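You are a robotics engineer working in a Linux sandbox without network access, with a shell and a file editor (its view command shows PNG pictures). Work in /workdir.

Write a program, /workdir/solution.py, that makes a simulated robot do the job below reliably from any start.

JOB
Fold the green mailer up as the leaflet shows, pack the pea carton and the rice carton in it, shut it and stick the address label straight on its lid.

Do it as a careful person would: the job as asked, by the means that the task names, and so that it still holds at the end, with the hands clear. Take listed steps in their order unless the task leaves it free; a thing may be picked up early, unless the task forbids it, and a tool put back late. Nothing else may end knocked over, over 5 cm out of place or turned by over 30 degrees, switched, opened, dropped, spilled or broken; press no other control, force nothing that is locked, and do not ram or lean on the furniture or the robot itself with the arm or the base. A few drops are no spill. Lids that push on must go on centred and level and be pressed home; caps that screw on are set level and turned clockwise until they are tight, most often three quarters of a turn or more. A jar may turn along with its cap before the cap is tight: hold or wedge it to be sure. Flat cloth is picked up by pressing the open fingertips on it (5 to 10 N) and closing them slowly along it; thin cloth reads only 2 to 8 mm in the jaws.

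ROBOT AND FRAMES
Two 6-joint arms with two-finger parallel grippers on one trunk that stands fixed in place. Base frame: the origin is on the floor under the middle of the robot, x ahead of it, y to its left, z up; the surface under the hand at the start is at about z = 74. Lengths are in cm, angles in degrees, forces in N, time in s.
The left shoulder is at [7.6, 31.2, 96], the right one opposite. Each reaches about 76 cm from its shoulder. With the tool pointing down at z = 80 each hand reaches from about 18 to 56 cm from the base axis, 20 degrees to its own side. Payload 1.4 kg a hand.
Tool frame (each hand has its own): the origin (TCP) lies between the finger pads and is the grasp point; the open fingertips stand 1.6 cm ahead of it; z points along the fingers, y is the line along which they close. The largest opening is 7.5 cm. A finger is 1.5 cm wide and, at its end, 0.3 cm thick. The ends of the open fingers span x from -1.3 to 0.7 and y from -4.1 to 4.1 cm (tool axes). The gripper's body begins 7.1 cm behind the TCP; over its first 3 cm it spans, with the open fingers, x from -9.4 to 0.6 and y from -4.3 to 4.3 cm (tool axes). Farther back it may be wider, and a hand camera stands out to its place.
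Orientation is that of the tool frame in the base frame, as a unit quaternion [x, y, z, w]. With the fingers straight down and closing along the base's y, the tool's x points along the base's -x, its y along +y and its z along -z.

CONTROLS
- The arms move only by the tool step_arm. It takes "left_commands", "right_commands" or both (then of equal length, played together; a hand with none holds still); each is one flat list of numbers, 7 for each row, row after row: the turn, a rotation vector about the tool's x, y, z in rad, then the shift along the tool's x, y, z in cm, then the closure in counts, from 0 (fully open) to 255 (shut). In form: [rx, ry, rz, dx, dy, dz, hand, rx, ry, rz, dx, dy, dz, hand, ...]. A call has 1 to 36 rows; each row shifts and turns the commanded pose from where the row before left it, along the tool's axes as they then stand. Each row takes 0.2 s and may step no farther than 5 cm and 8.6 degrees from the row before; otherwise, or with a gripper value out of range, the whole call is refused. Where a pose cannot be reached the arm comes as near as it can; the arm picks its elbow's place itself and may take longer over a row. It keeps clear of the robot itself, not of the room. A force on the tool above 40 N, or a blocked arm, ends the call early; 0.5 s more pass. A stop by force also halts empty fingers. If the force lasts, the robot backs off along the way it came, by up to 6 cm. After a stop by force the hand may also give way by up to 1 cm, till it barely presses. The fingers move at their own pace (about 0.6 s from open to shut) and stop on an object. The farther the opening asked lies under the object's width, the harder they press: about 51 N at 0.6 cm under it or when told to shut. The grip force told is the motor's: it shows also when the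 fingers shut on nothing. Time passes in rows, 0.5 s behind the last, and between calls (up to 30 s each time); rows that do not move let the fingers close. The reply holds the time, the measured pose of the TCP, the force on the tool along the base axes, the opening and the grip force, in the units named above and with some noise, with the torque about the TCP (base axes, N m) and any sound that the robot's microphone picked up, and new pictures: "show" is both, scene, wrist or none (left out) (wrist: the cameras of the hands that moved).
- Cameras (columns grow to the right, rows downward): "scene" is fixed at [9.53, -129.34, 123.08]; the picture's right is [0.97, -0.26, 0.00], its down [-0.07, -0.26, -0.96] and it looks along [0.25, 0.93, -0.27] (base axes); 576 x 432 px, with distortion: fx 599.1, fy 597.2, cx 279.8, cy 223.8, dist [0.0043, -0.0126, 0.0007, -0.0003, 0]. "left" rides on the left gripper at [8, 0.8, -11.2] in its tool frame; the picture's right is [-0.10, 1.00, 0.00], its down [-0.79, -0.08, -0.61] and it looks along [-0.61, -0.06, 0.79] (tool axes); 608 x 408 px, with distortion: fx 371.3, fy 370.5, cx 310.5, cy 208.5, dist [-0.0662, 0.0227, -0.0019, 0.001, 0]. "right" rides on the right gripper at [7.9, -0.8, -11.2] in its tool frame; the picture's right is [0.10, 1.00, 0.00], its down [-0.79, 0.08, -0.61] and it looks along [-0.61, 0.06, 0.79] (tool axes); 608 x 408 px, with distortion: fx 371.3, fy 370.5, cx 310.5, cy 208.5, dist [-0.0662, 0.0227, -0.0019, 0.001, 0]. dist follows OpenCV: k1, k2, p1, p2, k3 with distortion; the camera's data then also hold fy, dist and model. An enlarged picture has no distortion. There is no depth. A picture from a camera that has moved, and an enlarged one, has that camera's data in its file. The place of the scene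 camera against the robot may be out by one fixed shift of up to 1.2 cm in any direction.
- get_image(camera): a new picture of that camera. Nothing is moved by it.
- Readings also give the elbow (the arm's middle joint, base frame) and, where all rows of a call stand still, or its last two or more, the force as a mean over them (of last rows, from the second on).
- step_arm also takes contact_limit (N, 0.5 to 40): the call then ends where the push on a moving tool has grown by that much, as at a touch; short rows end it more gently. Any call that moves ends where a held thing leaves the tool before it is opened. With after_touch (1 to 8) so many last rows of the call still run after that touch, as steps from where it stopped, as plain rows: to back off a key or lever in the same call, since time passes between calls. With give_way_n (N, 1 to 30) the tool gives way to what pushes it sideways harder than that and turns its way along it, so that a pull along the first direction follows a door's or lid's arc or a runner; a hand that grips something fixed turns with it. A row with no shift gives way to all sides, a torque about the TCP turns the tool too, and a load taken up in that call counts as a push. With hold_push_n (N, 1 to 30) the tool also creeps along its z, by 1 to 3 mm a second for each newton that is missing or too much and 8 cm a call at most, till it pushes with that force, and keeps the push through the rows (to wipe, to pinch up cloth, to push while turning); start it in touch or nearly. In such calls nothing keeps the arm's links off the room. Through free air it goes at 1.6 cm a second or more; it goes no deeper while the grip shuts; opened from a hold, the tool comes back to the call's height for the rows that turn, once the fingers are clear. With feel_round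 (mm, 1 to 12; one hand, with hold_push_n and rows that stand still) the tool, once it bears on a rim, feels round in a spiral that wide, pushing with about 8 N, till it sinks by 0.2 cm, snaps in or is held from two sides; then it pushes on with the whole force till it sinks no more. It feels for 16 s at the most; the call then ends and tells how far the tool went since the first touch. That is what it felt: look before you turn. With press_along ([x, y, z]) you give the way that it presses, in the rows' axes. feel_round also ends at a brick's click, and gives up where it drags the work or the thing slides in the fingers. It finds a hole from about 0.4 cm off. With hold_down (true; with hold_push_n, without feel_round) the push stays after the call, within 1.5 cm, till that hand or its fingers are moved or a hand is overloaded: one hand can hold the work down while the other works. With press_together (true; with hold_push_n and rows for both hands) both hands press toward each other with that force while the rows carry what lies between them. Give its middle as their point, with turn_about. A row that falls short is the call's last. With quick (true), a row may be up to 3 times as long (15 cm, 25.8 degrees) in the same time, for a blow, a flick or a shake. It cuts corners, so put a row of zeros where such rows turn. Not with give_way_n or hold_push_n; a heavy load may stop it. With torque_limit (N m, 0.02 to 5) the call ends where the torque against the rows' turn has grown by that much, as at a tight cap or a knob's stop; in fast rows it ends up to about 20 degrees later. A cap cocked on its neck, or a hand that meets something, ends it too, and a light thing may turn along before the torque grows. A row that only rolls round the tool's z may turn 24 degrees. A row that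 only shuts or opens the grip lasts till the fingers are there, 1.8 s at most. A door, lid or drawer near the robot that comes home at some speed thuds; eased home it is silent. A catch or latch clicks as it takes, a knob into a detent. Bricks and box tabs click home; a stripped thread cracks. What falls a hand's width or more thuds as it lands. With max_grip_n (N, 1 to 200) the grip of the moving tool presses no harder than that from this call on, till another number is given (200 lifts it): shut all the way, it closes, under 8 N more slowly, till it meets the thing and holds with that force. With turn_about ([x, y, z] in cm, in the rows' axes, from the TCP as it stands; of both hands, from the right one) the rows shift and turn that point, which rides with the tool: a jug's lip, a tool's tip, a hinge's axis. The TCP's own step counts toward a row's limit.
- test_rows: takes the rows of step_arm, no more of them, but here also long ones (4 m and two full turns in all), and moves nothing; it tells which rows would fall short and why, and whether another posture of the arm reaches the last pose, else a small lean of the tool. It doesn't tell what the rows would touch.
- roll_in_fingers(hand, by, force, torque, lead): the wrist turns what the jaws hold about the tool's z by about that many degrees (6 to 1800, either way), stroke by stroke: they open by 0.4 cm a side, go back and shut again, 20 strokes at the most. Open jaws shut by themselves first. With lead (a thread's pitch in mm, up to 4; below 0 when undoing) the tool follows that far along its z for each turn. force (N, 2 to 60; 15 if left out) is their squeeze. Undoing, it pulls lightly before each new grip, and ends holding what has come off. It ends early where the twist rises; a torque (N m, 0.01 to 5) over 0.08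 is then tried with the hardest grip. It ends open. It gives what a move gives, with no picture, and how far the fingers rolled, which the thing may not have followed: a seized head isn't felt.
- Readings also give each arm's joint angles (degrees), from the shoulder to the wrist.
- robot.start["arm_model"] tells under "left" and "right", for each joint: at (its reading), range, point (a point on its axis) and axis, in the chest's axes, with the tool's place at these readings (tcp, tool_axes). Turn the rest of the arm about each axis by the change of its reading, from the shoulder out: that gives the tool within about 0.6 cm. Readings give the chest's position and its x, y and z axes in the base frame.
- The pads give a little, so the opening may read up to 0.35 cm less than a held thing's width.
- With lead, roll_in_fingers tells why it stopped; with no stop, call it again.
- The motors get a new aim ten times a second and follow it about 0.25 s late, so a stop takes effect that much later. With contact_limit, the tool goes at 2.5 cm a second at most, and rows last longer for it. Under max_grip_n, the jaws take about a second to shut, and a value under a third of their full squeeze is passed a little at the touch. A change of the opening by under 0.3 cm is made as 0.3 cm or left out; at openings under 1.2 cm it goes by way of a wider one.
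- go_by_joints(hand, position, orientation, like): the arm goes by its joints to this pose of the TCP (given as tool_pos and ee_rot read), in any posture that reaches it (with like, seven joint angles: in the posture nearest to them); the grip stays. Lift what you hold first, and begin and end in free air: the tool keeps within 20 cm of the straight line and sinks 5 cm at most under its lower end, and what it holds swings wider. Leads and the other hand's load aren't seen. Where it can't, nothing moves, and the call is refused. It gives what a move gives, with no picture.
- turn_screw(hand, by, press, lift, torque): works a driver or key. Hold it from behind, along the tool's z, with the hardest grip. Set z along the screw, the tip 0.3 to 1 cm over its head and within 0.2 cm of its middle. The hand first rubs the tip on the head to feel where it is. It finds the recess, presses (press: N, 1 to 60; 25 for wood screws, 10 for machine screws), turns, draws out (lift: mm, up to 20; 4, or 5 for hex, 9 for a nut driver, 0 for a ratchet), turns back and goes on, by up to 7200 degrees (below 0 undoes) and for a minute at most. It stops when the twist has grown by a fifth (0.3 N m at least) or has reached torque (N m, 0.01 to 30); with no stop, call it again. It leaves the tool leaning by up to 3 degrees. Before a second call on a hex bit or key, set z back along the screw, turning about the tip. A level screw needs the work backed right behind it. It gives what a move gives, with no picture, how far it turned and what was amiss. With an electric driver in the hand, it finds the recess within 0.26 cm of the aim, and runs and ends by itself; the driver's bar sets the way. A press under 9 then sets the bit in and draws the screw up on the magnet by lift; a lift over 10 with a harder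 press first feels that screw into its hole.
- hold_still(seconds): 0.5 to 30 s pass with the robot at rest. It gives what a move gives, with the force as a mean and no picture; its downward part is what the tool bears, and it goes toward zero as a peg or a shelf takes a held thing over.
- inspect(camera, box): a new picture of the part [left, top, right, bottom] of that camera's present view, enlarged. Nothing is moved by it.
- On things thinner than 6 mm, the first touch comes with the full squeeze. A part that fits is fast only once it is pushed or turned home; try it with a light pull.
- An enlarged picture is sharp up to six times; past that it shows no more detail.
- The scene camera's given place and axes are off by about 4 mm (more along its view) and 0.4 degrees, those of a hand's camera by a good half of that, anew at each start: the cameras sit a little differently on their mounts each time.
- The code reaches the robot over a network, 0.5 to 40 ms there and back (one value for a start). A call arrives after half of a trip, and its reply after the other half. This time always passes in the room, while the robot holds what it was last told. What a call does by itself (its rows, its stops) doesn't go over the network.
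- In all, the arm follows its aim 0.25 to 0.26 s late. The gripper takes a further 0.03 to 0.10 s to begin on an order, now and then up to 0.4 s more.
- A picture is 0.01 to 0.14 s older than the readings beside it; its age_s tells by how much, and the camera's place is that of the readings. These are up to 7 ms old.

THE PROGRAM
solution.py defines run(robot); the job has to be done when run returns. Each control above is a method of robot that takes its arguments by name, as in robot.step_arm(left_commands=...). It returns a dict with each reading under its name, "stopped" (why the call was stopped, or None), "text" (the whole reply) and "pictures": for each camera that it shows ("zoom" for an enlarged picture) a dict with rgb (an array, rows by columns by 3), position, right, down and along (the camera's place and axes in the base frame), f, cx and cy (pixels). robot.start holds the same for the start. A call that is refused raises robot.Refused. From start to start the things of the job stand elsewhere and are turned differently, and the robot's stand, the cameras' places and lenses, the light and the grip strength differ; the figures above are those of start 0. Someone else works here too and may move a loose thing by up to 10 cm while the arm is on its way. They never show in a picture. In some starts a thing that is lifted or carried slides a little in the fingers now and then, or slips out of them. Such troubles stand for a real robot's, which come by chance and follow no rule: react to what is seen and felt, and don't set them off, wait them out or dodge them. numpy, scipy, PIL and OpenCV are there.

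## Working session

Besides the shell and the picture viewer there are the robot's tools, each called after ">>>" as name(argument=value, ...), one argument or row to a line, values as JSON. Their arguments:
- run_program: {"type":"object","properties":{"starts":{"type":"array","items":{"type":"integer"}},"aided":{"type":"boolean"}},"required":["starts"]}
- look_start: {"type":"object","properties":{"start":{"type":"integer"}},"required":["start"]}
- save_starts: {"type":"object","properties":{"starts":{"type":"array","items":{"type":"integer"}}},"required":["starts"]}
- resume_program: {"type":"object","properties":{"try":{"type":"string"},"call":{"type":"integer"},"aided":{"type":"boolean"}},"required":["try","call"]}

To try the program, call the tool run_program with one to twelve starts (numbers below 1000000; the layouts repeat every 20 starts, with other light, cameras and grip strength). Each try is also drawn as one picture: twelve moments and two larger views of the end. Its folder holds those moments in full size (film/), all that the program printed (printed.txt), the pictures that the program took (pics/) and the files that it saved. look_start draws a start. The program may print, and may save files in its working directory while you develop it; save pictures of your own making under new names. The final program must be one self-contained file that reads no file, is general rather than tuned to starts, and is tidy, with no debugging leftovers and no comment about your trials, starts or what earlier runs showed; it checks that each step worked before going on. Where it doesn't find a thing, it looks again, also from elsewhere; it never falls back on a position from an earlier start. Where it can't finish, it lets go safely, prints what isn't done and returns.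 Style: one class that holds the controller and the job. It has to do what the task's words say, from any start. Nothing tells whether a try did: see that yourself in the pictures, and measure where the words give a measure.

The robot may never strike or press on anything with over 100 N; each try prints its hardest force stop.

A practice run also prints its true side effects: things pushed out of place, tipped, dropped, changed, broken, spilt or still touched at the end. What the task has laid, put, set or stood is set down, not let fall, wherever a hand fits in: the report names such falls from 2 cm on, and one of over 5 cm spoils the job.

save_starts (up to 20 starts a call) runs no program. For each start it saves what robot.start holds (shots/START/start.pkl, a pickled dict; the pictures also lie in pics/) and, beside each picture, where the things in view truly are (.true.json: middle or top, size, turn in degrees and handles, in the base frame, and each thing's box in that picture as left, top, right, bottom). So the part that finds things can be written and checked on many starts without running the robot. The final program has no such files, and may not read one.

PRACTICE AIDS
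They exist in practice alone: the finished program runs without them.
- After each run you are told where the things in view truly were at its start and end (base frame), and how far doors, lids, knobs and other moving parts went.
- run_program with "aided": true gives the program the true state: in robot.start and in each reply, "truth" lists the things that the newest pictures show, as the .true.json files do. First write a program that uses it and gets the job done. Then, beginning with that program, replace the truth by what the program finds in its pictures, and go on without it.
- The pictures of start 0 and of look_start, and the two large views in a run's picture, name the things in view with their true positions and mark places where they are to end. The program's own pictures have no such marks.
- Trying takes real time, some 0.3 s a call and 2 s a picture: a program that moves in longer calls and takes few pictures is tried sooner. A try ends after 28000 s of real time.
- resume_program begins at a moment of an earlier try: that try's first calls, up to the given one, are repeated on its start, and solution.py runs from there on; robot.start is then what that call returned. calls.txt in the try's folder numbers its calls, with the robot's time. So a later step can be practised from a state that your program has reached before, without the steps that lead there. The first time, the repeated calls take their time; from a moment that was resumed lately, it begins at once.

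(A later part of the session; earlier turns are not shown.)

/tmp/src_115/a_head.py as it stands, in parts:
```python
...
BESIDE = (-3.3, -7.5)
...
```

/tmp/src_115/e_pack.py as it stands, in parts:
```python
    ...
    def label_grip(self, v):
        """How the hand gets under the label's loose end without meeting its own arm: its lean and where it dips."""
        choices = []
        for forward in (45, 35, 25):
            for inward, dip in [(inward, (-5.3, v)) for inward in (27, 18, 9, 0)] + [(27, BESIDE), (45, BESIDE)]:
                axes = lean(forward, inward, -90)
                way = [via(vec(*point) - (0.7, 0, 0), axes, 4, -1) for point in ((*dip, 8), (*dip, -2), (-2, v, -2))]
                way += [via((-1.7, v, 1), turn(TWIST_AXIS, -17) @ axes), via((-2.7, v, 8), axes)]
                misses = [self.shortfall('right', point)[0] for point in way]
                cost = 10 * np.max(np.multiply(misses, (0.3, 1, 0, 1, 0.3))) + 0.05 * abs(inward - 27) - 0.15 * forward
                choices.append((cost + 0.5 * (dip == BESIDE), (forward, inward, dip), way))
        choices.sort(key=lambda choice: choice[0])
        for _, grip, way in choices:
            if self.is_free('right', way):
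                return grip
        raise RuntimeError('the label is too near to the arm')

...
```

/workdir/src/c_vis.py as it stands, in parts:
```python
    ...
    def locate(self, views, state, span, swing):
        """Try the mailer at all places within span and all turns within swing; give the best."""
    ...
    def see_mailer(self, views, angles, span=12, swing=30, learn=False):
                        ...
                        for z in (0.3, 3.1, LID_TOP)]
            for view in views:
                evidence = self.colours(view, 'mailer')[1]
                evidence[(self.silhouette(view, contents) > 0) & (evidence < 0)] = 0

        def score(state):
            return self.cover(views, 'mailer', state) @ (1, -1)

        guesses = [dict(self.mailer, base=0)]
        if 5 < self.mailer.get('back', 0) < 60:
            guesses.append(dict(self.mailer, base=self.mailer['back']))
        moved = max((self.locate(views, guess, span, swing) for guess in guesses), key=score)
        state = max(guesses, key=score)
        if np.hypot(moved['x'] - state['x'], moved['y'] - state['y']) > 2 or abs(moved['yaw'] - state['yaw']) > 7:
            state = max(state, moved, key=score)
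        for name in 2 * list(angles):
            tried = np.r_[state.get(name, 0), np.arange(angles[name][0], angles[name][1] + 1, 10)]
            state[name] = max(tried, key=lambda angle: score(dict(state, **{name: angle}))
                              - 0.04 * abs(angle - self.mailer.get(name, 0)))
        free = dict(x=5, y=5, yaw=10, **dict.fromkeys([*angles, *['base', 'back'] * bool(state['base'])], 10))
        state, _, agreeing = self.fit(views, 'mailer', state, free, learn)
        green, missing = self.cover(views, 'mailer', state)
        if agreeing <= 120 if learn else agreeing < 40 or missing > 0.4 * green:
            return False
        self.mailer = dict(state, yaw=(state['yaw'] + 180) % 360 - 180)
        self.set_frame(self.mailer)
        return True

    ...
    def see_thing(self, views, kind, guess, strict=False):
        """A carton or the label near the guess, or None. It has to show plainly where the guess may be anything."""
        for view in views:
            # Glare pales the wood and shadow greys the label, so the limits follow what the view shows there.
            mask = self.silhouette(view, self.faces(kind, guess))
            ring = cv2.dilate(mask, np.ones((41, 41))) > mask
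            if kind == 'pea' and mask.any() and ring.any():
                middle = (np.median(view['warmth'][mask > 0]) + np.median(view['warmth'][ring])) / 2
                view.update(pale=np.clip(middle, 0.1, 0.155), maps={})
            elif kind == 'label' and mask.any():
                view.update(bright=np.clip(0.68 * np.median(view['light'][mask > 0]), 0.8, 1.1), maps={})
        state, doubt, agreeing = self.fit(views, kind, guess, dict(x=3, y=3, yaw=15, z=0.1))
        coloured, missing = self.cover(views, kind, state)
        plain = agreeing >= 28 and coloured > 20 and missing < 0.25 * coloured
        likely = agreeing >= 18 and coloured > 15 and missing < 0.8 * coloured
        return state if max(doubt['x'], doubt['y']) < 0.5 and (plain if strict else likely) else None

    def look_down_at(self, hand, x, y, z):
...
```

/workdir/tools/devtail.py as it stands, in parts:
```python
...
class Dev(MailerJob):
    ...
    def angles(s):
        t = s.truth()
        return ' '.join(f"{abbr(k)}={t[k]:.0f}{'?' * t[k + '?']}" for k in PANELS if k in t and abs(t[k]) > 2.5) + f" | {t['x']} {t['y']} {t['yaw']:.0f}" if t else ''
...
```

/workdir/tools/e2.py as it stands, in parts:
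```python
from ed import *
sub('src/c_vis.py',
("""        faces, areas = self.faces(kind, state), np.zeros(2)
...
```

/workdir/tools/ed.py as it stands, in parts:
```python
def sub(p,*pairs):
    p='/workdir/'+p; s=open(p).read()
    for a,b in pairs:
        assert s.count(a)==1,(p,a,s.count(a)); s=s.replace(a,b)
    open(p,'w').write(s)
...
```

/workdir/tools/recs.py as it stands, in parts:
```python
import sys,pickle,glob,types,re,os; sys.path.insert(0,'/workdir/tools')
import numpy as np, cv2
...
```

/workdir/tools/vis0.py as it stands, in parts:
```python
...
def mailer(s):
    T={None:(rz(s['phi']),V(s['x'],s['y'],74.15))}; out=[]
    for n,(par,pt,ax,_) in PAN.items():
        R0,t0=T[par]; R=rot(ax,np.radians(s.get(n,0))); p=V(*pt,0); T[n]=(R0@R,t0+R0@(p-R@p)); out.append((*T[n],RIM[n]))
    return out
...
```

```bash
cd /workdir; cat > /tmp/e.py <<'E'
import sys; sys.path.insert(0,'/workdir/tools')
from ed import sub
sub('src/c_vis.py',
("""        plain = agreeing >= 28 and coloured > 20 and missing < 0.25 * coloured
        likely = agreeing >= 18 and coloured > 15 and missing < 0.8 * coloured
        return state if max(doubt['x'], doubt['y']) < 0.5 and (plain if strict else likely) else None
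""","""        sharp = max(doubt['x'], doubt['y']) < 0.5
        plain = agreeing >= 28 and coloured > 20 and missing < 0.25 * coloured
        likely = sharp and agreeing >= 18 and coloured > 15 and missing < 0.8 * coloured
        return state if (plain and sharp if strict else plain or likely) else None
"""),
("""        guesses = [dict(self.mailer, base=0)]
        if 5 < self.mailer.get('back', 0) < 60:
            guesses.append(dict(self.mailer, base=self.mailer['back']))
        moved = max((self.locate(views, guess, span, swing) for guess in guesses), key=score)
        state = max(guesses, key=score)
        if np.hypot(moved['x'] - state['x'], moved['y'] - state['y']) > 2 or abs(moved['yaw'] - state['yaw']) > 7:
            state = max(state, moved, key=score)
        for name in 2 * list(angles):
            tried = np.r_[state.get(name, 0), np.arange(angles[name][0], angles[name][1] + 1, 10)]
            state[name] = max(tried, key=lambda angle: score(dict(state, **{name: angle}))
                              - 0.04 * abs(angle - self.mailer.get(name, 0)))
""","""        def folded(state):
            for name in 2 * list(angles):
                tried = np.r_[state.get(name, 0), np.arange(angles[name][0], angles[name][1] + 1, 10)]
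                state = max((dict(state, **{name: angle}) for angle in tried),
                            key=lambda bent: score(bent) - 0.04 * abs(bent[name] - self.mailer.get(name, 0)))
            return state

        guesses = [dict(self.mailer, base=0)]
        if 5 < self.mailer.get('back', 0) < 60:
            guesses.append(dict(self.mailer, base=self.mailer['back']))
        state = folded(max(guesses, key=score))
        moved = max((self.locate(views, guess, span, swing) for guess in guesses), key=score)
        if np.hypot(moved['x'] - state['x'], moved['y'] - state['y']) > 2 or abs(moved['yaw'] - state['yaw']) > 7:
            state = max(state, folded(moved), key=score)
"""))
sub('src/e_pack.py',
("""        for forward in (45, 35, 25):
            for inward, dip in [(inward, (-5.3, v)) for inward in (27, 18, 9, 0)] + [(27, BESIDE), (45, BESIDE)]:
""","""        for forward in (45, 40, 35, 30):
            for inward, dip in [(inward, (-5.3, v)) for inward in (27, 18, 9, 0)] + [(27, BESIDE), (33, BESIDE)]:
"""))
E
python3 /tmp/e.py; cat src/a_head.py | sed -n 1,197p
```

```text
"""Fold the green mailer up, pack the two cartons in it, shut it and stick the label on its lid.

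Lengths are in cm, angles in degrees and forces in N. Most moves are given in the mailer's frame:
the origin lies on the table under the middle of its base, u points to the lid and v to the left.
They are written for the right hand and are mirrored for the left one.
"""
import re

import cv2
import numpy as np
from scipy.spatial.transform import Rotation

HANDS = ('left', 'right')
TABLE = 74.0
MIRROR = np.diag([1.0, -1.0, 1.0])

# The six joints: stiffness in N m/rad, the friction and the sag that a command has to lead by,
# and the most that they may turn in a row: in free air, and where the tip has to keep to its path.
JOINTS = [0, 1, 3, 4, 5, 6]
STIFFNESS = np.array([70, 75, 80, 11, 11, 10.0])
FRICTION = np.radians([0.21, 0.6, 0.5, 0.32, 0.38, 0.32])
SAG = np.radians([0, 0.05, -0.22, 0, 0, 0])
PACE = np.radians([[8, 8, 9, 13, 13, 15], [5, 4, 5, 10, 10, 12]])

# The calibration: for each arm six joint zeros, its camera's mount and the tool's shift in the home
# posture; then the scene camera's pose. These are their spreads before anything is seen.
HOME = np.radians([0, 28, 82, 70, 90, 0])
SLOT = {'left': 0, 'right': 15, 'scene': 30}
SPREAD = np.array(2 * [0.6, 0.7, 0.8, 3, 1.8, 3, 0.2, 0.2, 0.2, 0.25, 0.25, 0.25, 0.15, 0.15, 0.15]
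                  + [0.8, 0.8, 0.8, 0.4, 0.4, 0.4])

CARD_COLOUR = np.array([79.0, 117.0, 89.0])
CARTON = (9.5, 5.4, 2.8)
FEEDER_TOP = 8.4
LID_TOP = 5.6


def vec(*values):
    return np.array(values, float)


def sind(angle):
    return np.sin(np.radians(angle))


def cosd(angle):
    return np.cos(np.radians(angle))


def turn(axis, angle):
    """Matrix of a turn about a unit axis."""
    x, y, z = axis
    cross = np.array([[0, -z, y], [z, 0, -x], [-y, x, 0]], float)
    return np.eye(3) + sind(angle) * cross + (1 - cosd(angle)) * cross @ cross


def rx(angle):
    return turn((1, 0, 0), angle)


def ry(angle):
    return turn((0, 1, 0), angle)


def rz(angle):
    return turn((0, 0, 1), angle)


def spin(degrees):
    """Matrix of a rotation vector in degrees."""
    size = np.linalg.norm(degrees)
    return turn(degrees / size, size) if size > 1e-9 else np.eye(3)


def rotvec(matrix):
    """Rotation vector of a matrix, in radians."""
    sine = vec(matrix[2, 1] - matrix[1, 2], matrix[0, 2] - matrix[2, 0], matrix[1, 0] - matrix[0, 1]) / 2
    size = np.linalg.norm(sine)
    if size < 1e-4:
        return Rotation.from_matrix(matrix).as_rotvec()
    return sine * np.arctan2(size, (np.trace(matrix) - 1) / 2) / size


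def lean(forward=0.0, inward=0.0, yaw=0.0):
    """A hand that points down, turned by yaw (0: it closes along v), then tilted in and forward."""
    return ry(-forward) @ rx(inward) @ rz(yaw) @ np.diag([-1.0, 1.0, -1.0])


def via(point, axes, width=0.0, finger=0, rows=1, force=(0, 0, 0), tip=1.6):
    """A waypoint for the middle of the fingertips, or for the pad of the finger at tool y = +-1."""
    return dict(point=vec(*point), axes=axes, width=width, rows=rows, force=vec(*force),
                offset=vec(0, finger * width / 2, tip))


def face(outline):
    """The corners of a flat outline, points along its rim and the rim's direction at each."""
    corners = np.array([(u, v, 0) for u, v in outline], float)
    if np.cross(corners, np.roll(corners, -1, 0)).sum() < 0:
        corners = corners[::-1]
    points, along = [], []
    for a, b in zip(corners, np.roll(corners, -1, 0)):
        length = np.linalg.norm(b - a)
        count = max(1, round(length / 0.7))
        points += [a + (b - a) * (i + 0.5) / count for i in range(count)]
        along += [(b - a) / length] * count
    return corners, np.array(points), np.array(along)


def rectangle(u0, u1, v0, v1):
    return [(u0, v0), (u1, v0), (u1, v1), (u0, v1)]


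def blank():
    """The mailer's panels, lying flat: name -> (parent, point on the crease, its axis, face)."""
    def both_halves(half):
        return face(half + [(u, -v) for u, v in half[::-1]])

    panels = {
        'base': (None, vec(6.15, 0, 0), (0, 1, 0), face(rectangle(-6.15, 6.15, -10.3, 10.3))),
        'front': ('base', vec(-6.15, 0, 0), (0, 1, 0),
                  both_halves([(-10.45, 0.4), (-10.8, 0.9), (-11.48, 1.15), (-11.48, 10), (-6.15, 10)])),
        'back': ('base', vec(6.15, 0, 0), (0, -1, 0), face(rectangle(6.15, 11.5, -10, 10))),
        'lid': ('back', vec(11.5, 0, 0), (0, -1, 0), face(rectangle(11.5, 23.5, -9.3, 9.3))),
        'flap': ('lid', vec(23.5, 0, 0), (0, -1, 0),
                 both_halves([(28.15, 6.65), (27.42, 8.2), (26.1, 8.75), (23.5, 8.78)]))}
    ear = [(6.45, 10), (11.26, 10), (11.05, 13.3), (9.7, 15.78), (6.5, 15.79)]
    wing = [(11.82, 9.3), (22.8, 9.3), (21.26, 13.6), (16.76, 13.6), (14.15, 12.27), (12.36, 10.73)]
    for side, sign in (('left ', 1), ('right ', -1)):
        for name, parent, crease, outline in (
                ('back ear', 'back', 10, ear),
                ('front ear', 'front', 10, [(-u, v) for u, v in ear]),
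                ('wall', 'base', 10.3, rectangle(-6.2, 6.2, 10.3, 15.7)),
                ('top', side + 'wall', 15.7, rectangle(-5.87, 5.87, 15.7, 16.3)),
                ('inner', side + 'top', 16.3, [(-5.86, 16.3), (5.86, 16.3), (5.58, 21.5), (-5.58, 21.5)]),
                ('wing', 'lid', 9.3, wing)):
            panels[side + name] = (parent, vec(0, sign * crease, 0), (sign, 0, 0),
                                   face([(u, sign * v) for u, v in outline]))
    return panels


PANELS = blank()
CARTON_FACES = [(axes, offset, face(rectangle(-a / 2, a / 2, -b / 2, b / 2))) for axes, offset, a, b in (
    (np.eye(3), vec(0, 0, CARTON[2] / 2), CARTON[0], CARTON[1]),
    (rx(90), vec(0, CARTON[1] / 2, 0), CARTON[0], CARTON[2]),
    (rx(90), vec(0, -CARTON[1] / 2, 0), CARTON[0], CARTON[2]),
    (ry(90), vec(CARTON[0] / 2, 0, 0), CARTON[2], CARTON[1]),
    (ry(90), vec(-CARTON[0] / 2, 0, 0), CARTON[2], CARTON[1]))]
CONTENTS_FACE = face(rectangle(-5.2, 5.4, -7.8, 7.8))
# The label's origin is the middle of the line where its loose end bends.
LABEL_FACE = face(rectangle(0, 6.15, -5, 5))
LABEL_END = face(rectangle(-3.05, 0, -5, 5))

# Outlines of what stands beside the blank: round the label's origin, and round the middle of the two cartons.
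FEEDER, FEEDER_BOARD = rectangle(-0.75, 11.25, -6, 6), rectangle(-5.85, 26.15, -8.5, 8.5)
GOODS_BOARD, GOODS_LIP = rectangle(-16, 16, -8.5, 8.5), rectangle(15, 16, -8.5, 8.5)
# How far out along v the blank and the hands go, over u: at the height of a board, of its lip and of the feeder.
SWEEP_LOW = (-14, -9, -5, 5, 9, 14), (16, 21.6, 23.3, 23.3, 21.6, 16)
SWEEP_MIDDLE = (-22, -14, -9, 1, 5, 14), (16, 23, 26, 26, 24.6, 16)
SWEEP_HIGH = (-24, -12, 16, 24), (20, 26.8, 26.8, 20)

# A twist about this axis of the label peels it off the feeder.
TWIST_AXIS = vec(0.63, 0.454, -0.63)
# Where a finger can dip beside the label's loose end, if there is no room in front of it.
BESIDE = (-3.3, -7.5)

# Where a hand waits: with its camera over the mailer, or out of the other hand's way.
PARK = via((-3, -19, 19), lean(8, 5, 80), 7.5)
ASIDE = via((-4, -25, 17), lean(10, 16, 75), 7.5)
# How a hand stands that presses on a packed carton.
HOLDING = lean(18, 24, 80)


class MailerJob:
    """The controller of both arms, the vision and the steps of the job."""

    def __init__(self, robot):
        self.robot = robot
        self.reading = robot.start
        self.chain = {hand: self.read_chain(hand) for hand in HANDS}
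        self.calibration = np.zeros(len(SPREAD))
        self.covariance = np.diag(SPREAD ** 2)
        self.gain = {camera: np.ones(3) for camera in SLOT}
        self.scene = robot.start['pictures']['scene']
        self.mailer = dict(x=42.0, y=0.0, z=0.15, yaw=0.0)
        self.loose = {}
        self.found = {}
        self.edge = None
        self.carrying = None
        self.peeled = None
        self.heard = ''
        self.work, self.other = 'right', 'left'
        self.set_frame(self.mailer)
        self.aim, self.sent, self.joints, self.lead, self.friction, self.last = {}, {}, {}, {}, {}, {}
        self.unsure = set()
        for hand in HANDS:
            self.restart(hand)
```

```bash
cd /workdir; cat src/b_ctrl.py; cat tools/devtail.py
```

```text
    # ------------------------------------------------------------------ kinematics

    def read_chain(self, hand):
        model, chest = self.robot.start['arm_model'][hand], vec(*self.robot.start['chest position'])
        axes = np.array(model['axis'], float)[JOINTS]
        return dict(at=np.radians(model['at'])[JOINTS], range=np.radians(model['range'])[JOINTS],
                    points=np.array(model['point'])[JOINTS] + chest, tcp=chest + model['tcp'],
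                    axes=axes / np.linalg.norm(axes, axis=1)[:, None],
                    tool=Rotation.from_matrix(np.array(model['tool_axes']).T).as_matrix())

    def forward(self, hand, joints):
        """The tool's place and axes, and a point and the axis of each joint."""
        chain = self.chain[hand]
        turned, shift, points, axes = np.eye(3), np.zeros(3), [], []
        for point, axis, angle in zip(chain['points'], chain['axes'], np.degrees(joints - chain['at'])):
            points.append(turned @ point + shift)
            axes.append(turned @ axis)
            step = turn(axis, angle)
            shift = shift + turned @ (point - step @ point)
            turned = turned @ step
        return turned @ chain['tcp'] + shift, turned @ chain['tool'], np.array(points), np.array(axes)

    def inverse(self, hand, place, tool, joints, lead=0.0):
        """Joints that come nearest to a pose, and how far short they fall in cm and in degrees."""
        limits = self.chain[hand]['range'] + (self.zeros(hand) - lead)[:, None]
        low = limits[:, 0] + np.radians([3, 3, 26, 2.5, 3, 3])
        high = limits[:, 1] - np.radians([3, 3, 3, 2.5, 3, 3])
        joints, place = np.clip(joints, low, high), place - self.shift(hand)
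        for _ in range(30):
            at, axes, points, joint_axes = self.forward(hand, joints)
            error = np.r_[place - at, 6 * rotvec(tool @ axes.T)]
            jacobian = np.vstack([np.cross(joint_axes, at - points).T, 6 * joint_axes.T])
            damping = (0.2 + 12 * min(np.linalg.norm(error), 1)) * np.eye(6)
            for _ in range(2):
                step = np.linalg.solve(jacobian.T @ jacobian + damping, jacobian.T @ error)
                blocked = ((joints <= low) & (step < 0)) | ((joints >= high) & (step > 0))
                if not blocked.any():
                    break
                jacobian[:, blocked] = 0
            size = np.abs(step).max()
            joints = np.clip(joints + step * 0.3 / max(size, 0.3), low, high)
            if size < 2e-3:
                break
        return joints, np.linalg.norm(error[:3]), np.degrees(np.linalg.norm(error[3:]) / 6)

    def shortfall(self, hand, waypoint):
        """How badly the arm misses a waypoint, and the joints that it would take."""
        goal = self.in_base(hand, waypoint)
        way = goal['place'] - self.chain[hand]['points'][0]
        joints = np.r_[np.arctan2(way[1], way[0]) * self.chain[hand]['axes'][0][2], HOME[1:]]
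        for _ in range(4):
            joints, cm, degrees = self.inverse(hand, goal['place'], goal['axes'], joints)
        return cm + degrees / 3, joints

    def zeros(self, hand):
        return np.radians(self.calibration[SLOT[hand]:SLOT[hand] + 6])

    def shift(self, hand):
        """What has to be added to the tool's place that the true joints give."""
        drift = self.forward(hand, HOME + self.zeros(hand))[0] - self.forward(hand, HOME)[0]
        return self.calibration[SLOT[hand] + 12:SLOT[hand] + 15] - drift

    def slopes(self, hand, joints):
        """How the tool shifts, in cm, and turns for a degree at each joint."""
        tcp, _, points, axes = self.forward(hand, joints + self.zeros(hand))
        return np.vstack([np.radians(np.cross(axes, tcp - points)).T, axes.T])

    def read_joints(self, hand):
        return np.radians(self.reading[hand + '_joint angles'])[JOINTS]

    def read_pose(self, hand):
        return vec(*self.reading[hand + '_tool_pos']), Rotation.from_quat(self.reading[hand + '_ee_rot']).as_matrix()

    def pose(self, hand):
        """Where the tool truly is: its reading, corrected by the calibration."""
        place, axes = self.read_pose(hand)
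        read = self.forward(hand, self.read_joints(hand))
        true = self.forward(hand, self.read_joints(hand) + self.zeros(hand))
        return place + true[0] - read[0] + self.shift(hand), true[1] @ read[1].T @ axes

    # ------------------------------------------------------------------ motion

    def set_frame(self, thing, z=0.0):
        self.origin, self.axes = vec(thing['x'], thing['y'], TABLE + z), rz(thing['yaw'])

    def use(self, hand):
        self.work, self.other = hand, HANDS[hand == 'left']

    def in_base(self, hand, waypoint):
        if 'place' in waypoint:
            return waypoint
        side = MIRROR if hand == 'left' else np.eye(3)
        axes, offset = self.axes @ side @ waypoint['axes'] @ side, side @ waypoint['offset']
        return dict(waypoint, axes=axes, offset=offset, force=self.axes @ side @ waypoint['force'],
                    place=self.origin + self.axes @ side @ waypoint['point'] - axes @ offset)

    def local(self, hand, point):
        """A point of the base frame in the terms of this hand's waypoints."""
        return (MIRROR if hand == 'left' else np.eye(3)) @ self.axes.T @ (point - self.origin)

    def tip(self, hand=None):
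        """Where the point of the hand is that its last waypoint was given for."""
        hand = hand or self.work
        place, axes = self.pose(hand)
        return self.local(hand, place + axes @ self.aim[hand]['offset'])

    def width(self, hand=None):
        return self.reading[(hand or self.work) + '_width']

    def restart(self, hand, sent=None):
        """Plan on from where the hand stands."""
        place, axes = self.pose(hand)
        before = self.aim.get(hand, dict(width=self.width(hand), offset=vec(0, 0, 1.6)))
        self.aim[hand] = dict(before, place=place, axes=axes, force=np.zeros(3), rows=1)
        self.sent[hand] = sent or self.read_pose(hand)
        self.joints[hand] = self.last[hand] = self.read_joints(hand) + self.zeros(hand)
        self.lead[hand], self.friction[hand] = np.zeros(6), np.zeros(6)
        self.unsure.add(hand)

    def command(self, hand, goal):
        """The pose to ask for so that the soft arm comes to the goal and pushes with its force."""
        joints = self.inverse(hand, goal['place'], goal['axes'], self.joints[hand], self.lead[hand])[0]
        place, axes, points, joint_axes = self.forward(hand, joints)
        levers = np.cross(joint_axes, place + axes @ goal['offset'] - points)
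        spring = levers @ goal['force'] / 100 / STIFFNESS
        spring /= max(1, np.linalg.norm(spring @ levers) / 8.5, np.linalg.norm(spring @ joint_axes) / 0.26)
        self.friction[hand] = np.clip(self.friction[hand] + (joints + spring - self.last[hand]) / 0.007, -1, 1)
        self.joints[hand], self.last[hand] = joints, joints + spring
        self.lead[hand] = spring + self.friction[hand] * FRICTION + SAG
        return self.forward(hand, joints + self.lead[hand] - self.zeros(hand))[:2]

    def plan(self, ways):
        """Rows for each hand, and the waypoint that each row leads to."""
        rows, leads_to = {hand: [] for hand in ways}, []
        for index in range(max(len(way) for way in ways.values())):
            count, legs = 1, {}
            for hand, way in ways.items():
                start, end = self.aim[hand], way[min(index, len(way) - 1)]
                twist = np.degrees(rotvec(start['axes'].T @ end['axes']))
                legs[hand], self.aim[hand] = (start, end, twist), end
                shift = end['place'] - start['place']
                lands = (end['place'] + end['axes'] @ end['offset'])[2] < TABLE + 1.3
                count = int(np.ceil(max(count, end['rows'] if index < len(way) else 1, np.linalg.norm(twist) / 7,
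                                        np.linalg.norm(shift) / 3, -shift[2] * lands / 0.7,
                                        np.linalg.norm(end['force'] - start['force']) / 5)))
            for part in np.arange(1, count + 1) / count:
                steps, before = {}, dict(self.last)
                for hand, (start, end, twist) in legs.items():
                    goal = {key: start[key] + part * (end[key] - start[key])
                            for key in ('place', 'width', 'offset', 'force')}
                    place, axes = self.command(hand, dict(goal, axes=start['axes'] @ spin(part * twist)))
                    steps[hand] = (place - self.sent[hand][0], rotvec(self.sent[hand][1].T @ axes),
                                   round(255 * (1 - np.clip(goal['width'], 0, 7.5) / 7.5)))
                split = 1 + int(max(max(np.linalg.norm(shift) / 4.8, np.linalg.norm(twist) / 0.145,
                                        np.max(abs(self.last[hand] - before[hand]) / PACE[int(legs[hand][1]['rows'] > 1)]))
                                    for hand, (shift, twist, _) in steps.items()))
                leads_to += [index] * split
                for hand, (shift, twist, closure) in steps.items():
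                    for _ in range(split):
                        place, axes = self.sent[hand]
                        rows[hand].append([*twist / split, *axes.T @ shift / split, closure])
                        self.sent[hand] = place + shift / split, axes @ spin(np.degrees(twist / split))
        return rows, leads_to

    def move(self, work=(), other=(), grip=None, resumed=0, **named):
        """Take the hands through their waypoints together.

        After a jolt a hand that holds the work presses again, a little less, and the move goes on more
        slowly. Raises RuntimeError where that doesn't help.
        """
        named = {**named, **{hand: way for hand, way in ((self.work, work), (self.other, other)) if way}}
        ways = {hand: [self.in_base(hand, point) for point in way] for hand, way in named.items()}
        rows, leads_to = self.plan(ways)
        for first in range(0, len(leads_to), 36):
            order = {hand + '_commands': np.ravel(rows[hand][first:first + 36]).tolist() for hand in ways}
            self.reading = self.robot.step_arm(show='none', **order, **({'max_grip_n': grip} if grip else {}))
            self.heard += self.reading['text']
            stopped = self.reading['stopped']
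            short = re.search(r'out of reach.*?row (\d+)', self.reading['text'])
            if not stopped and not short:
                continue
            holding = {hand: self.aim[hand] for hand in HANDS if hand not in ways}
            row = short if not stopped else re.search(r'row (\d+)', stopped)
            row = min(first + (int(row.group(1)) - 1 if row else 0), len(leads_to) - 1)
            for hand in ways:
                self.restart(hand)
                self.aim[hand]['width'] = 7.5 * (1 - rows[hand][row][6] / 255)
            for hand in holding if stopped else ():
                self.restart(hand)
            if resumed > 2 or stopped and ('blocked' in stopped or 'left the tool' in stopped and self.carrying):
                raise RuntimeError(stopped or 'a pose is out of reach')
            for hand, aim in holding.items():
                if stopped and aim['force'].any():
                    self.move(resumed=resumed + 1, **{hand: [dict(aim, rows=5, force=0.85 * aim['force'])]})
            index = leads_to[row] + (not stopped)
            if index <= leads_to[-1]:
                rest = {hand: way[min(index, len(way) - 1):] for hand, way in ways.items()}
                self.move(grip=grip, resumed=resumed + 1,
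                          **{hand: [dict(way[0], rows=way[0]['rows'] + 2)] + way[1:] for hand, way in rest.items()})
            return

    def is_free(self, hand, way):
        """Whether the robot finds that the arm can pass the waypoints without meeting itself."""
        rows, (place, axes) = [], self.sent[hand]
        for point in way:
            goal, tool = self.forward(hand, self.shortfall(hand, point)[1] - self.zeros(hand))[:2]
            rows += [*rotvec(axes.T @ tool), *axes.T @ (goal - place), 0]
            place, axes = goal, tool
        return 'would meet' not in self.robot.test_rows(**{hand + '_commands': [float(x) for x in rows]})['text']

    def both(self, way):
        self.move(left=way, right=way)

    def wait(self, seconds):
        self.reading = self.robot.hold_still(seconds=seconds)

    def go_freely(self, hand, place, axes, joints):
        """Let the robot find its own way through free air to a pose, in a posture like the given one."""
        try:
            self.reading = self.robot.go_by_joints(
                hand=hand, position=place.tolist(), orientation=Rotation.from_matrix(axes).as_quat().tolist(),
                like=np.insert(np.degrees(joints), 2, 0).tolist())
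        except self.robot.Refused:
            return
        if self.reading['stopped']:
            self.restart(hand)
        else:
            self.restart(hand, (place, axes))
            self.unsure.discard(hand)

    def resync(self):
        """In free air, give each hand whose commanded pose is in doubt an absolute one."""
        for hand in sorted(self.unsure):
            place, axes = self.read_pose(hand)
            self.go_freely(hand, place + vec(0, 0, 0.5), axes, self.read_joints(hand))

    def rise(self, hand, height=14.0, back=0.0, width=None):
        """Waypoints that take the push off a hand, draw it back along its fingers and lift it."""
        place, axes = self.pose(hand)
        here = dict(self.aim[hand], place=place, axes=axes, force=np.zeros(3), rows=3)
        here['width'] = here['width'] if width is None else width
        place = place - back * axes[:, 2] + vec(0, 0, 1.5)
        high = vec(place[0], place[1], max(place[2], TABLE + height))
        return [here, dict(here, place=place, rows=2), dict(here, place=high, rows=1)]

    def park(self):
        """Take both hands up beside the mailer, from where their cameras see it."""
        x, y, yaw = (self.mailer[key] for key in ('x', 'y', 'yaw'))
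        self.set_frame(dict(x=np.clip(x, 36, 44), y=np.clip(y, -12, 12), yaw=np.clip(yaw, -8, 8)))
        self.both([PARK])
        self.resync()
        self.set_frame(self.mailer)

    def retreat(self):
        """Let go of whatever is pinched and get clear of the work."""
        self.carrying = None
        for attempt in range(3):
            try:
                self.move(grip=200, **{hand: self.rise(hand, 19, 4, min(7.5, self.width(hand) + 1.5))
                                       for hand in HANDS})
                self.park()
                return
            except (RuntimeError, self.robot.Refused):
                for hand, side in zip(HANDS, (1, -1)):
                    self.restart(hand)
                    if attempt and self.pose(hand)[0][2] > TABLE + 14:
                        self.go_freely(hand, vec(32, side * 30, TABLE + 24), lean(), HOME)

    def press(self, hand, point, axes, force, above=9.0):
        """Come down on a point with shut fingers and keep pushing on it."""
        point = vec(*point)
        self.move(**{hand: [via(point + (0, 0, above), axes), via(point + (0, 0, 2), axes)]})
        self.move(**{hand: [via(point, axes, rows=3), via(point, axes, rows=5, force=(0, 0, -force))]})

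import pickle, time, traceback
np.set_printoptions(precision=2, suppress=True, linewidth=200)
SHORT = {'front wall': 'front', 'back wall': 'back', 'tuck flap': 'flap', 'outer wall': 'wall', 'wall top': 'top', 'inner wall': 'inner', 'lid wing': 'wing'}
def abbr(n): return {'front': 'fw', 'back': 'bw', 'lid': 'lid', 'flap': 'tf'}.get(n) or ''.join(w[0] for w in n.replace('wing', 'G').split())
class Spy:
    def __init__(s, robot): s.r = robot; s.start = robot.start; s.Refused = robot.Refused; s.n = 0; s.T = {}; s.fresh = set(); s.take(robot.start); s.pic = None; s.trace = False
    def take(s, r):
        for t in r.get('truth') or []: s.T[t['name']] = t; s.fresh.add(t['name'])
    def __getattr__(s, name):
        def call(**k):
            if name == 'step_arm' and s.trace: k['show'] = 'scene'
            r = getattr(s.r, name)(**k); s.n += 1
            if name == 'step_arm' and s.trace: s.fresh = set(); s.take(r)
            elif name in ('get_image', 'inspect'): s.take(r); s.pic = list(r['pictures'].values())[0]
            else: s.fresh = set()
            if r.get('stopped'): s.log('   STOP', r['stopped'][:130])
            if name == 'test_rows': print('TEST', r['text'][:150], file=open('tests.txt', 'a'))
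            return r
        return call
class Dev(MailerJob):
    SNAP = set(); SPLIT = set(); TRACE = set(); told = {}
    def __init__(s, robot):
        s.snaps = []; s.logf = open('log.txt', 'w'); s.nrec = 0; s.depth = 0; s.stepname = 'survey'; s.last_views = []; s.t0 = time.time(); s.rec = open('rec.pkl', 'wb')
        spy = Spy(robot); spy.log = lambda *a: print(f'[{spy.n}]', *a, file=s.logf, flush=True); pickle.dump({k: v for k, v in robot.start.items() if k != 'truth'}, open('start.pkl', 'wb'))
        if 'left_tool_pos' not in robot.start or 'pictures' not in robot.start or 'scene' not in robot.start['pictures']:
            r = spy.hold_still(seconds=0.5); p = spy.get_image(camera='scene'); spy.start = dict(robot.start, **{k: v for k, v in r.items() if k not in ('pictures', 'arm_model')}); spy.start['pictures'] = p['pictures']
        super().__init__(spy)
    def log(s, *a): print(f'[{s.robot.n}]', *a, file=s.logf, flush=True)
    def truth(s):
        T = s.robot.T; o = {}
        if 'green mailer' not in T: return None
        m = T['green mailer']; o = dict(x=m['centre'][0], y=m['centre'][1], yaw=(m['yaw'] + 270) % 360 - 180, tilt=m.get('tilt', 0))
        for n, t in T.items():
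            if 'now' in t and n.startswith('green mailer '):
                k = n[13:]
                for a, b in SHORT.items(): k = k.replace(a, b)
                o[k] = t['now']; o[k + '?'] = n not in s.robot.fresh
        return o
    def angles(s):
        t = s.truth()
        return ' '.join(f"{abbr(k)}={t[k]:.0f}{'?' * t[k + '?']}" for k in PANELS if k in t and abs(t[k]) > 2.5) + f" | {t['x']} {t['y']} {t['yaw']:.0f}" if t else ''
    def view(s, camera, picture=None):
        v = super().view(camera, picture); p = picture or s.robot.pic; v['rgb'] = p['rgb']
        v['rec'] = dict(camera=camera, pic={k: x for k, x in p.items() if k != 'rgb'}, jpg=cv2.imencode('.jpg', p['rgb'][..., ::-1], [1, 96])[1], reading={k: x for k, x in s.reading.items() if k.startswith(('left_', 'right_'))}, force={h: s.aim[h]['force'] for h in HANDS})
        return v
    def record(s, what, views, **k):
        pickle.dump(dict(what=what, step=s.stepname, n=s.robot.n, views=[v['rec'] for v in views], T=dict(s.robot.T), truth=s.truth(), cal=s.calibration, cov=s.covariance, gain=dict(s.gain), **k), s.rec); s.rec.flush()
    def see_mailer(s, views, angles, *a, **k):
        before = dict(s.mailer); s.record('mailer', views, angles=angles, a=a, k=k, before=before); ok = super().see_mailer(views, angles, *a, **k); t = s.truth(); m = s.mailer
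        e = f"err {m['x'] - t['x']:.2f} {m['y'] - t['y']:.2f} {m['yaw'] - t['yaw']:.1f}" if t else f"at {m['x']:.1f} {m['y']:.1f} {m['yaw']:.1f}"
        s.log('LOOK', ok, e, ' '.join(f"{abbr(n)}={m.get(n, 0):.0f}" for n in [*angles, 'base']), '|| true', s.angles())
        if not k.get('learn'): s.shot(views[-1]['rgb'], s.stepname)
        return ok
    def see_thing(s, views, kind, guess, *a):
        r = super().see_thing(views, kind, guess, *a); s.record('thing', views, kind=kind, guess=guess, a=a); s.thing(kind, r); return r
    def thing(s, kind, r):
        t = s.robot.T.get({'label': 'address label'}.get(kind, kind + ' carton'))
        if r and t:
            c = vec(r['x'], r['y'], TABLE + r['z']) + (kind == 'label') * (rz(r['yaw']) @ ry(r.get('pitch', 0)) @ vec(1.55, 0, 0))
            s.log('THING', kind, 'err', c - t['centre'], round((r['yaw'] - t['yaw'] - 90 * (kind == 'label') + 90) % 180 - 90, 1), 'true', t['centre'], t['yaw'], t.get('tilt'), {k: round(r[k], 1) for k in ('pitch', 'roll', 'bend') if k in r})
        else: s.log('THING', kind, r and {k: round(float(x), 1) for k, x in r.items()}, t and t['centre'])
    def fit(s, views, kind, state, free, learn=False):
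        r = super().fit(views, kind, state, free, learn)
        if 'pitch' in free: s.record('held', views, kind=kind, guess=state, free=free); s.thing(kind, r[0]); s.log('  doubt', {k: round(x, 2) for k, x in r[1].items()}, r[2]); s.shot(views[0 if kind == 'label' else 1]['rgb'], 'held')
        return r
    def find_table_edge(s, views): x = super().find_table_edge(views); s.record('edge', views); s.log('EDGE', x); return x
    def news(s):
        t = s.truth(); o = []
        if not t: return ''
        for k, v in t.items():
            if k[-1] != '?' and abs(v - s.told.get(k, 0)) >= (0.3 if k in 'xy' else 2 if k == 'yaw' else 4): s.told[k] = v; o.append(f"{k if k in ('x', 'y', 'yaw', 'tilt') else abbr(k)}={v:.{int(k in 'xy')}f}")
        for k in ('pea carton', 'rice carton', 'address label', 'label feeder'):
            c = s.robot.T.get(k, {}).get('centre')
            if c and np.linalg.norm(vec(*c) - s.told.setdefault(k, c)) > 0.6: s.told[k] = c; o.append(f"{k[:4]}{c}{s.robot.T[k]['yaw']}/{s.robot.T[k].get('tilt', '')}")
        return '>> ' + ' '.join(o) if o else ''
    def move(s, work=(), other=(), tag=None, **k):
        fr = traceback.extract_stack(limit=3); outer = tag is None; tag = tag or (fr[-2].name if fr[-2].name not in ('both', 'press') else fr[-3].name + '.' + fr[-2].name)
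        s.robot.trace = tag not in ('park.both',) and (s.TRACE is True or s.stepname.split()[0] in s.TRACE)
        if outer and tag in s.SPLIT and not any(h in k for h in HANDS):
            for i in range(max(len(work), len(other))): s.move(work[i:i + 1], other[i:i + 1], tag=tag, **k); s.snap(tag)
            return
        try: super().move(work, other, **k)
        finally:
            hs = [h for h in HANDS if k.get(h) or (work and h == s.work) or (other and h == s.other)]
            def one(h):
                want = s.local(h, s.aim[h]['place'] + s.aim[h]['axes'] @ s.aim[h]['offset']); F = s.local(h, s.origin + s.reading[h + '_wrist_force'])
                return f"{h[0].upper()}{np.round(s.tip(h), 1)} d{np.round(s.tip(h) - want, 1)} F{np.round(F).astype(int)} w{s.width(h):.2f}g{s.reading[h + '_grasp_force']:.0f} a{np.degrees(np.linalg.norm(rotvec(s.pose(h)[1] @ s.aim[h]['axes'].T))):.0f}"
            extra = [l[:110] for l in s.reading['text'].split('\n') if any(w in l for w in ('reach', 'short', 'heard', 'stopped', 'thud'))]
            s.log(' ', tag, *[one(h) for h in hs], *extra, s.news())
            if tag in s.SNAP: s.snap(tag)
    def snap(s, tag, size=20, camera='scene'):
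        if camera == 'scene': s.zoom(s.origin + s.axes @ vec(0, 0, 5), size)
        else: s.robot.get_image(camera=camera)
        s.shot(s.robot.pic['rgb'], tag); n = s.news(); n and s.log('    ', n)
    def shot(s, im, tag):
        im = cv2.resize(im, (384, 280), interpolation=cv2.INTER_AREA); im = (255 * (im / 255.) ** 0.75).astype('u1'); cv2.putText(im, f'{s.robot.n} {tag}', (5, 18), 0, 0.6, (255, 255, 0), 2)
        s.snaps.append(im); k = (len(s.snaps) - 1) // 20; ims = s.snaps[20 * k:]; ims = ims + [im * 0] * (-len(ims) % 5)
        cv2.imwrite(f'sheet{k}.jpg', np.vstack([np.hstack(ims[i:i + 5]) for i in range(0, len(ims), 5)])[..., ::-1])
    def state(s): return dict(calibration=s.calibration.round(3).tolist(), spread=s.covariance.round(5).tolist(), gain={k: v.round(3).tolist() for k, v in s.gain.items()}, mailer={k: round(float(v), 2) for k, v in s.mailer.items()}, found={n: {k: round(float(v), 2) for k, v in f.items()} for n, f in s.found.items()}, edge=s.edge, work=s.work)
    def restore(s, d):
        s.calibration = vec(*d['calibration']); s.covariance = np.array(d['spread']) + 1e-4 * np.eye(len(SPREAD)); s.gain = {k: vec(*v) for k, v in d['gain'].items()}; s.mailer = d['mailer']; s.found = d['found']; s.edge = d['edge']; s.use(d['work']); s.set_frame(s.mailer)
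        for h in HANDS: s.restart(h)
        s.resync()
    def succeeds(s, step, arguments, attempt):
        s.stepname = step.__name__ + ''.join(' ' + str(a)[0] for a in arguments[:1]); k = [(b, c) for a, b, c, d in MailerJob.steps(s)].index((step, arguments))
        if attempt == 0 and k == 0: s.log('CAL', s.calibration, '\n sd', np.sqrt(np.diag(s.covariance)))
        pickle.dump(dict(n=s.robot.n, k=k, attempt=attempt, state=s.state()), open(f'state{k}_{attempt}.pkl', 'wb')); s.log('STEP', k, s.stepname, attempt, 't', s.reading['clock'], 'real', round(time.time() - s.t0))
        try: ok = step(*arguments, attempt)
        except (RuntimeError, s.robot.Refused) as e:
            s.log('RAISED', str(e)[:200]); s.snap('raised'); ok = False; s.retreat(); s.look()
        s.log('DONE' if ok else 'FAILED', s.stepname, s.angles())
        if not ok: print('FAILED', s.stepname, attempt, s.robot.n)
        return ok
    FIRST, LAST, TRIES = 0, 99, 9
    def steps(s): return [(a, b, c, min(d, s.TRIES + 2 * (b == s.place_blank))) for a, b, c, d in super().steps()[s.FIRST:s.LAST + 1]]
```

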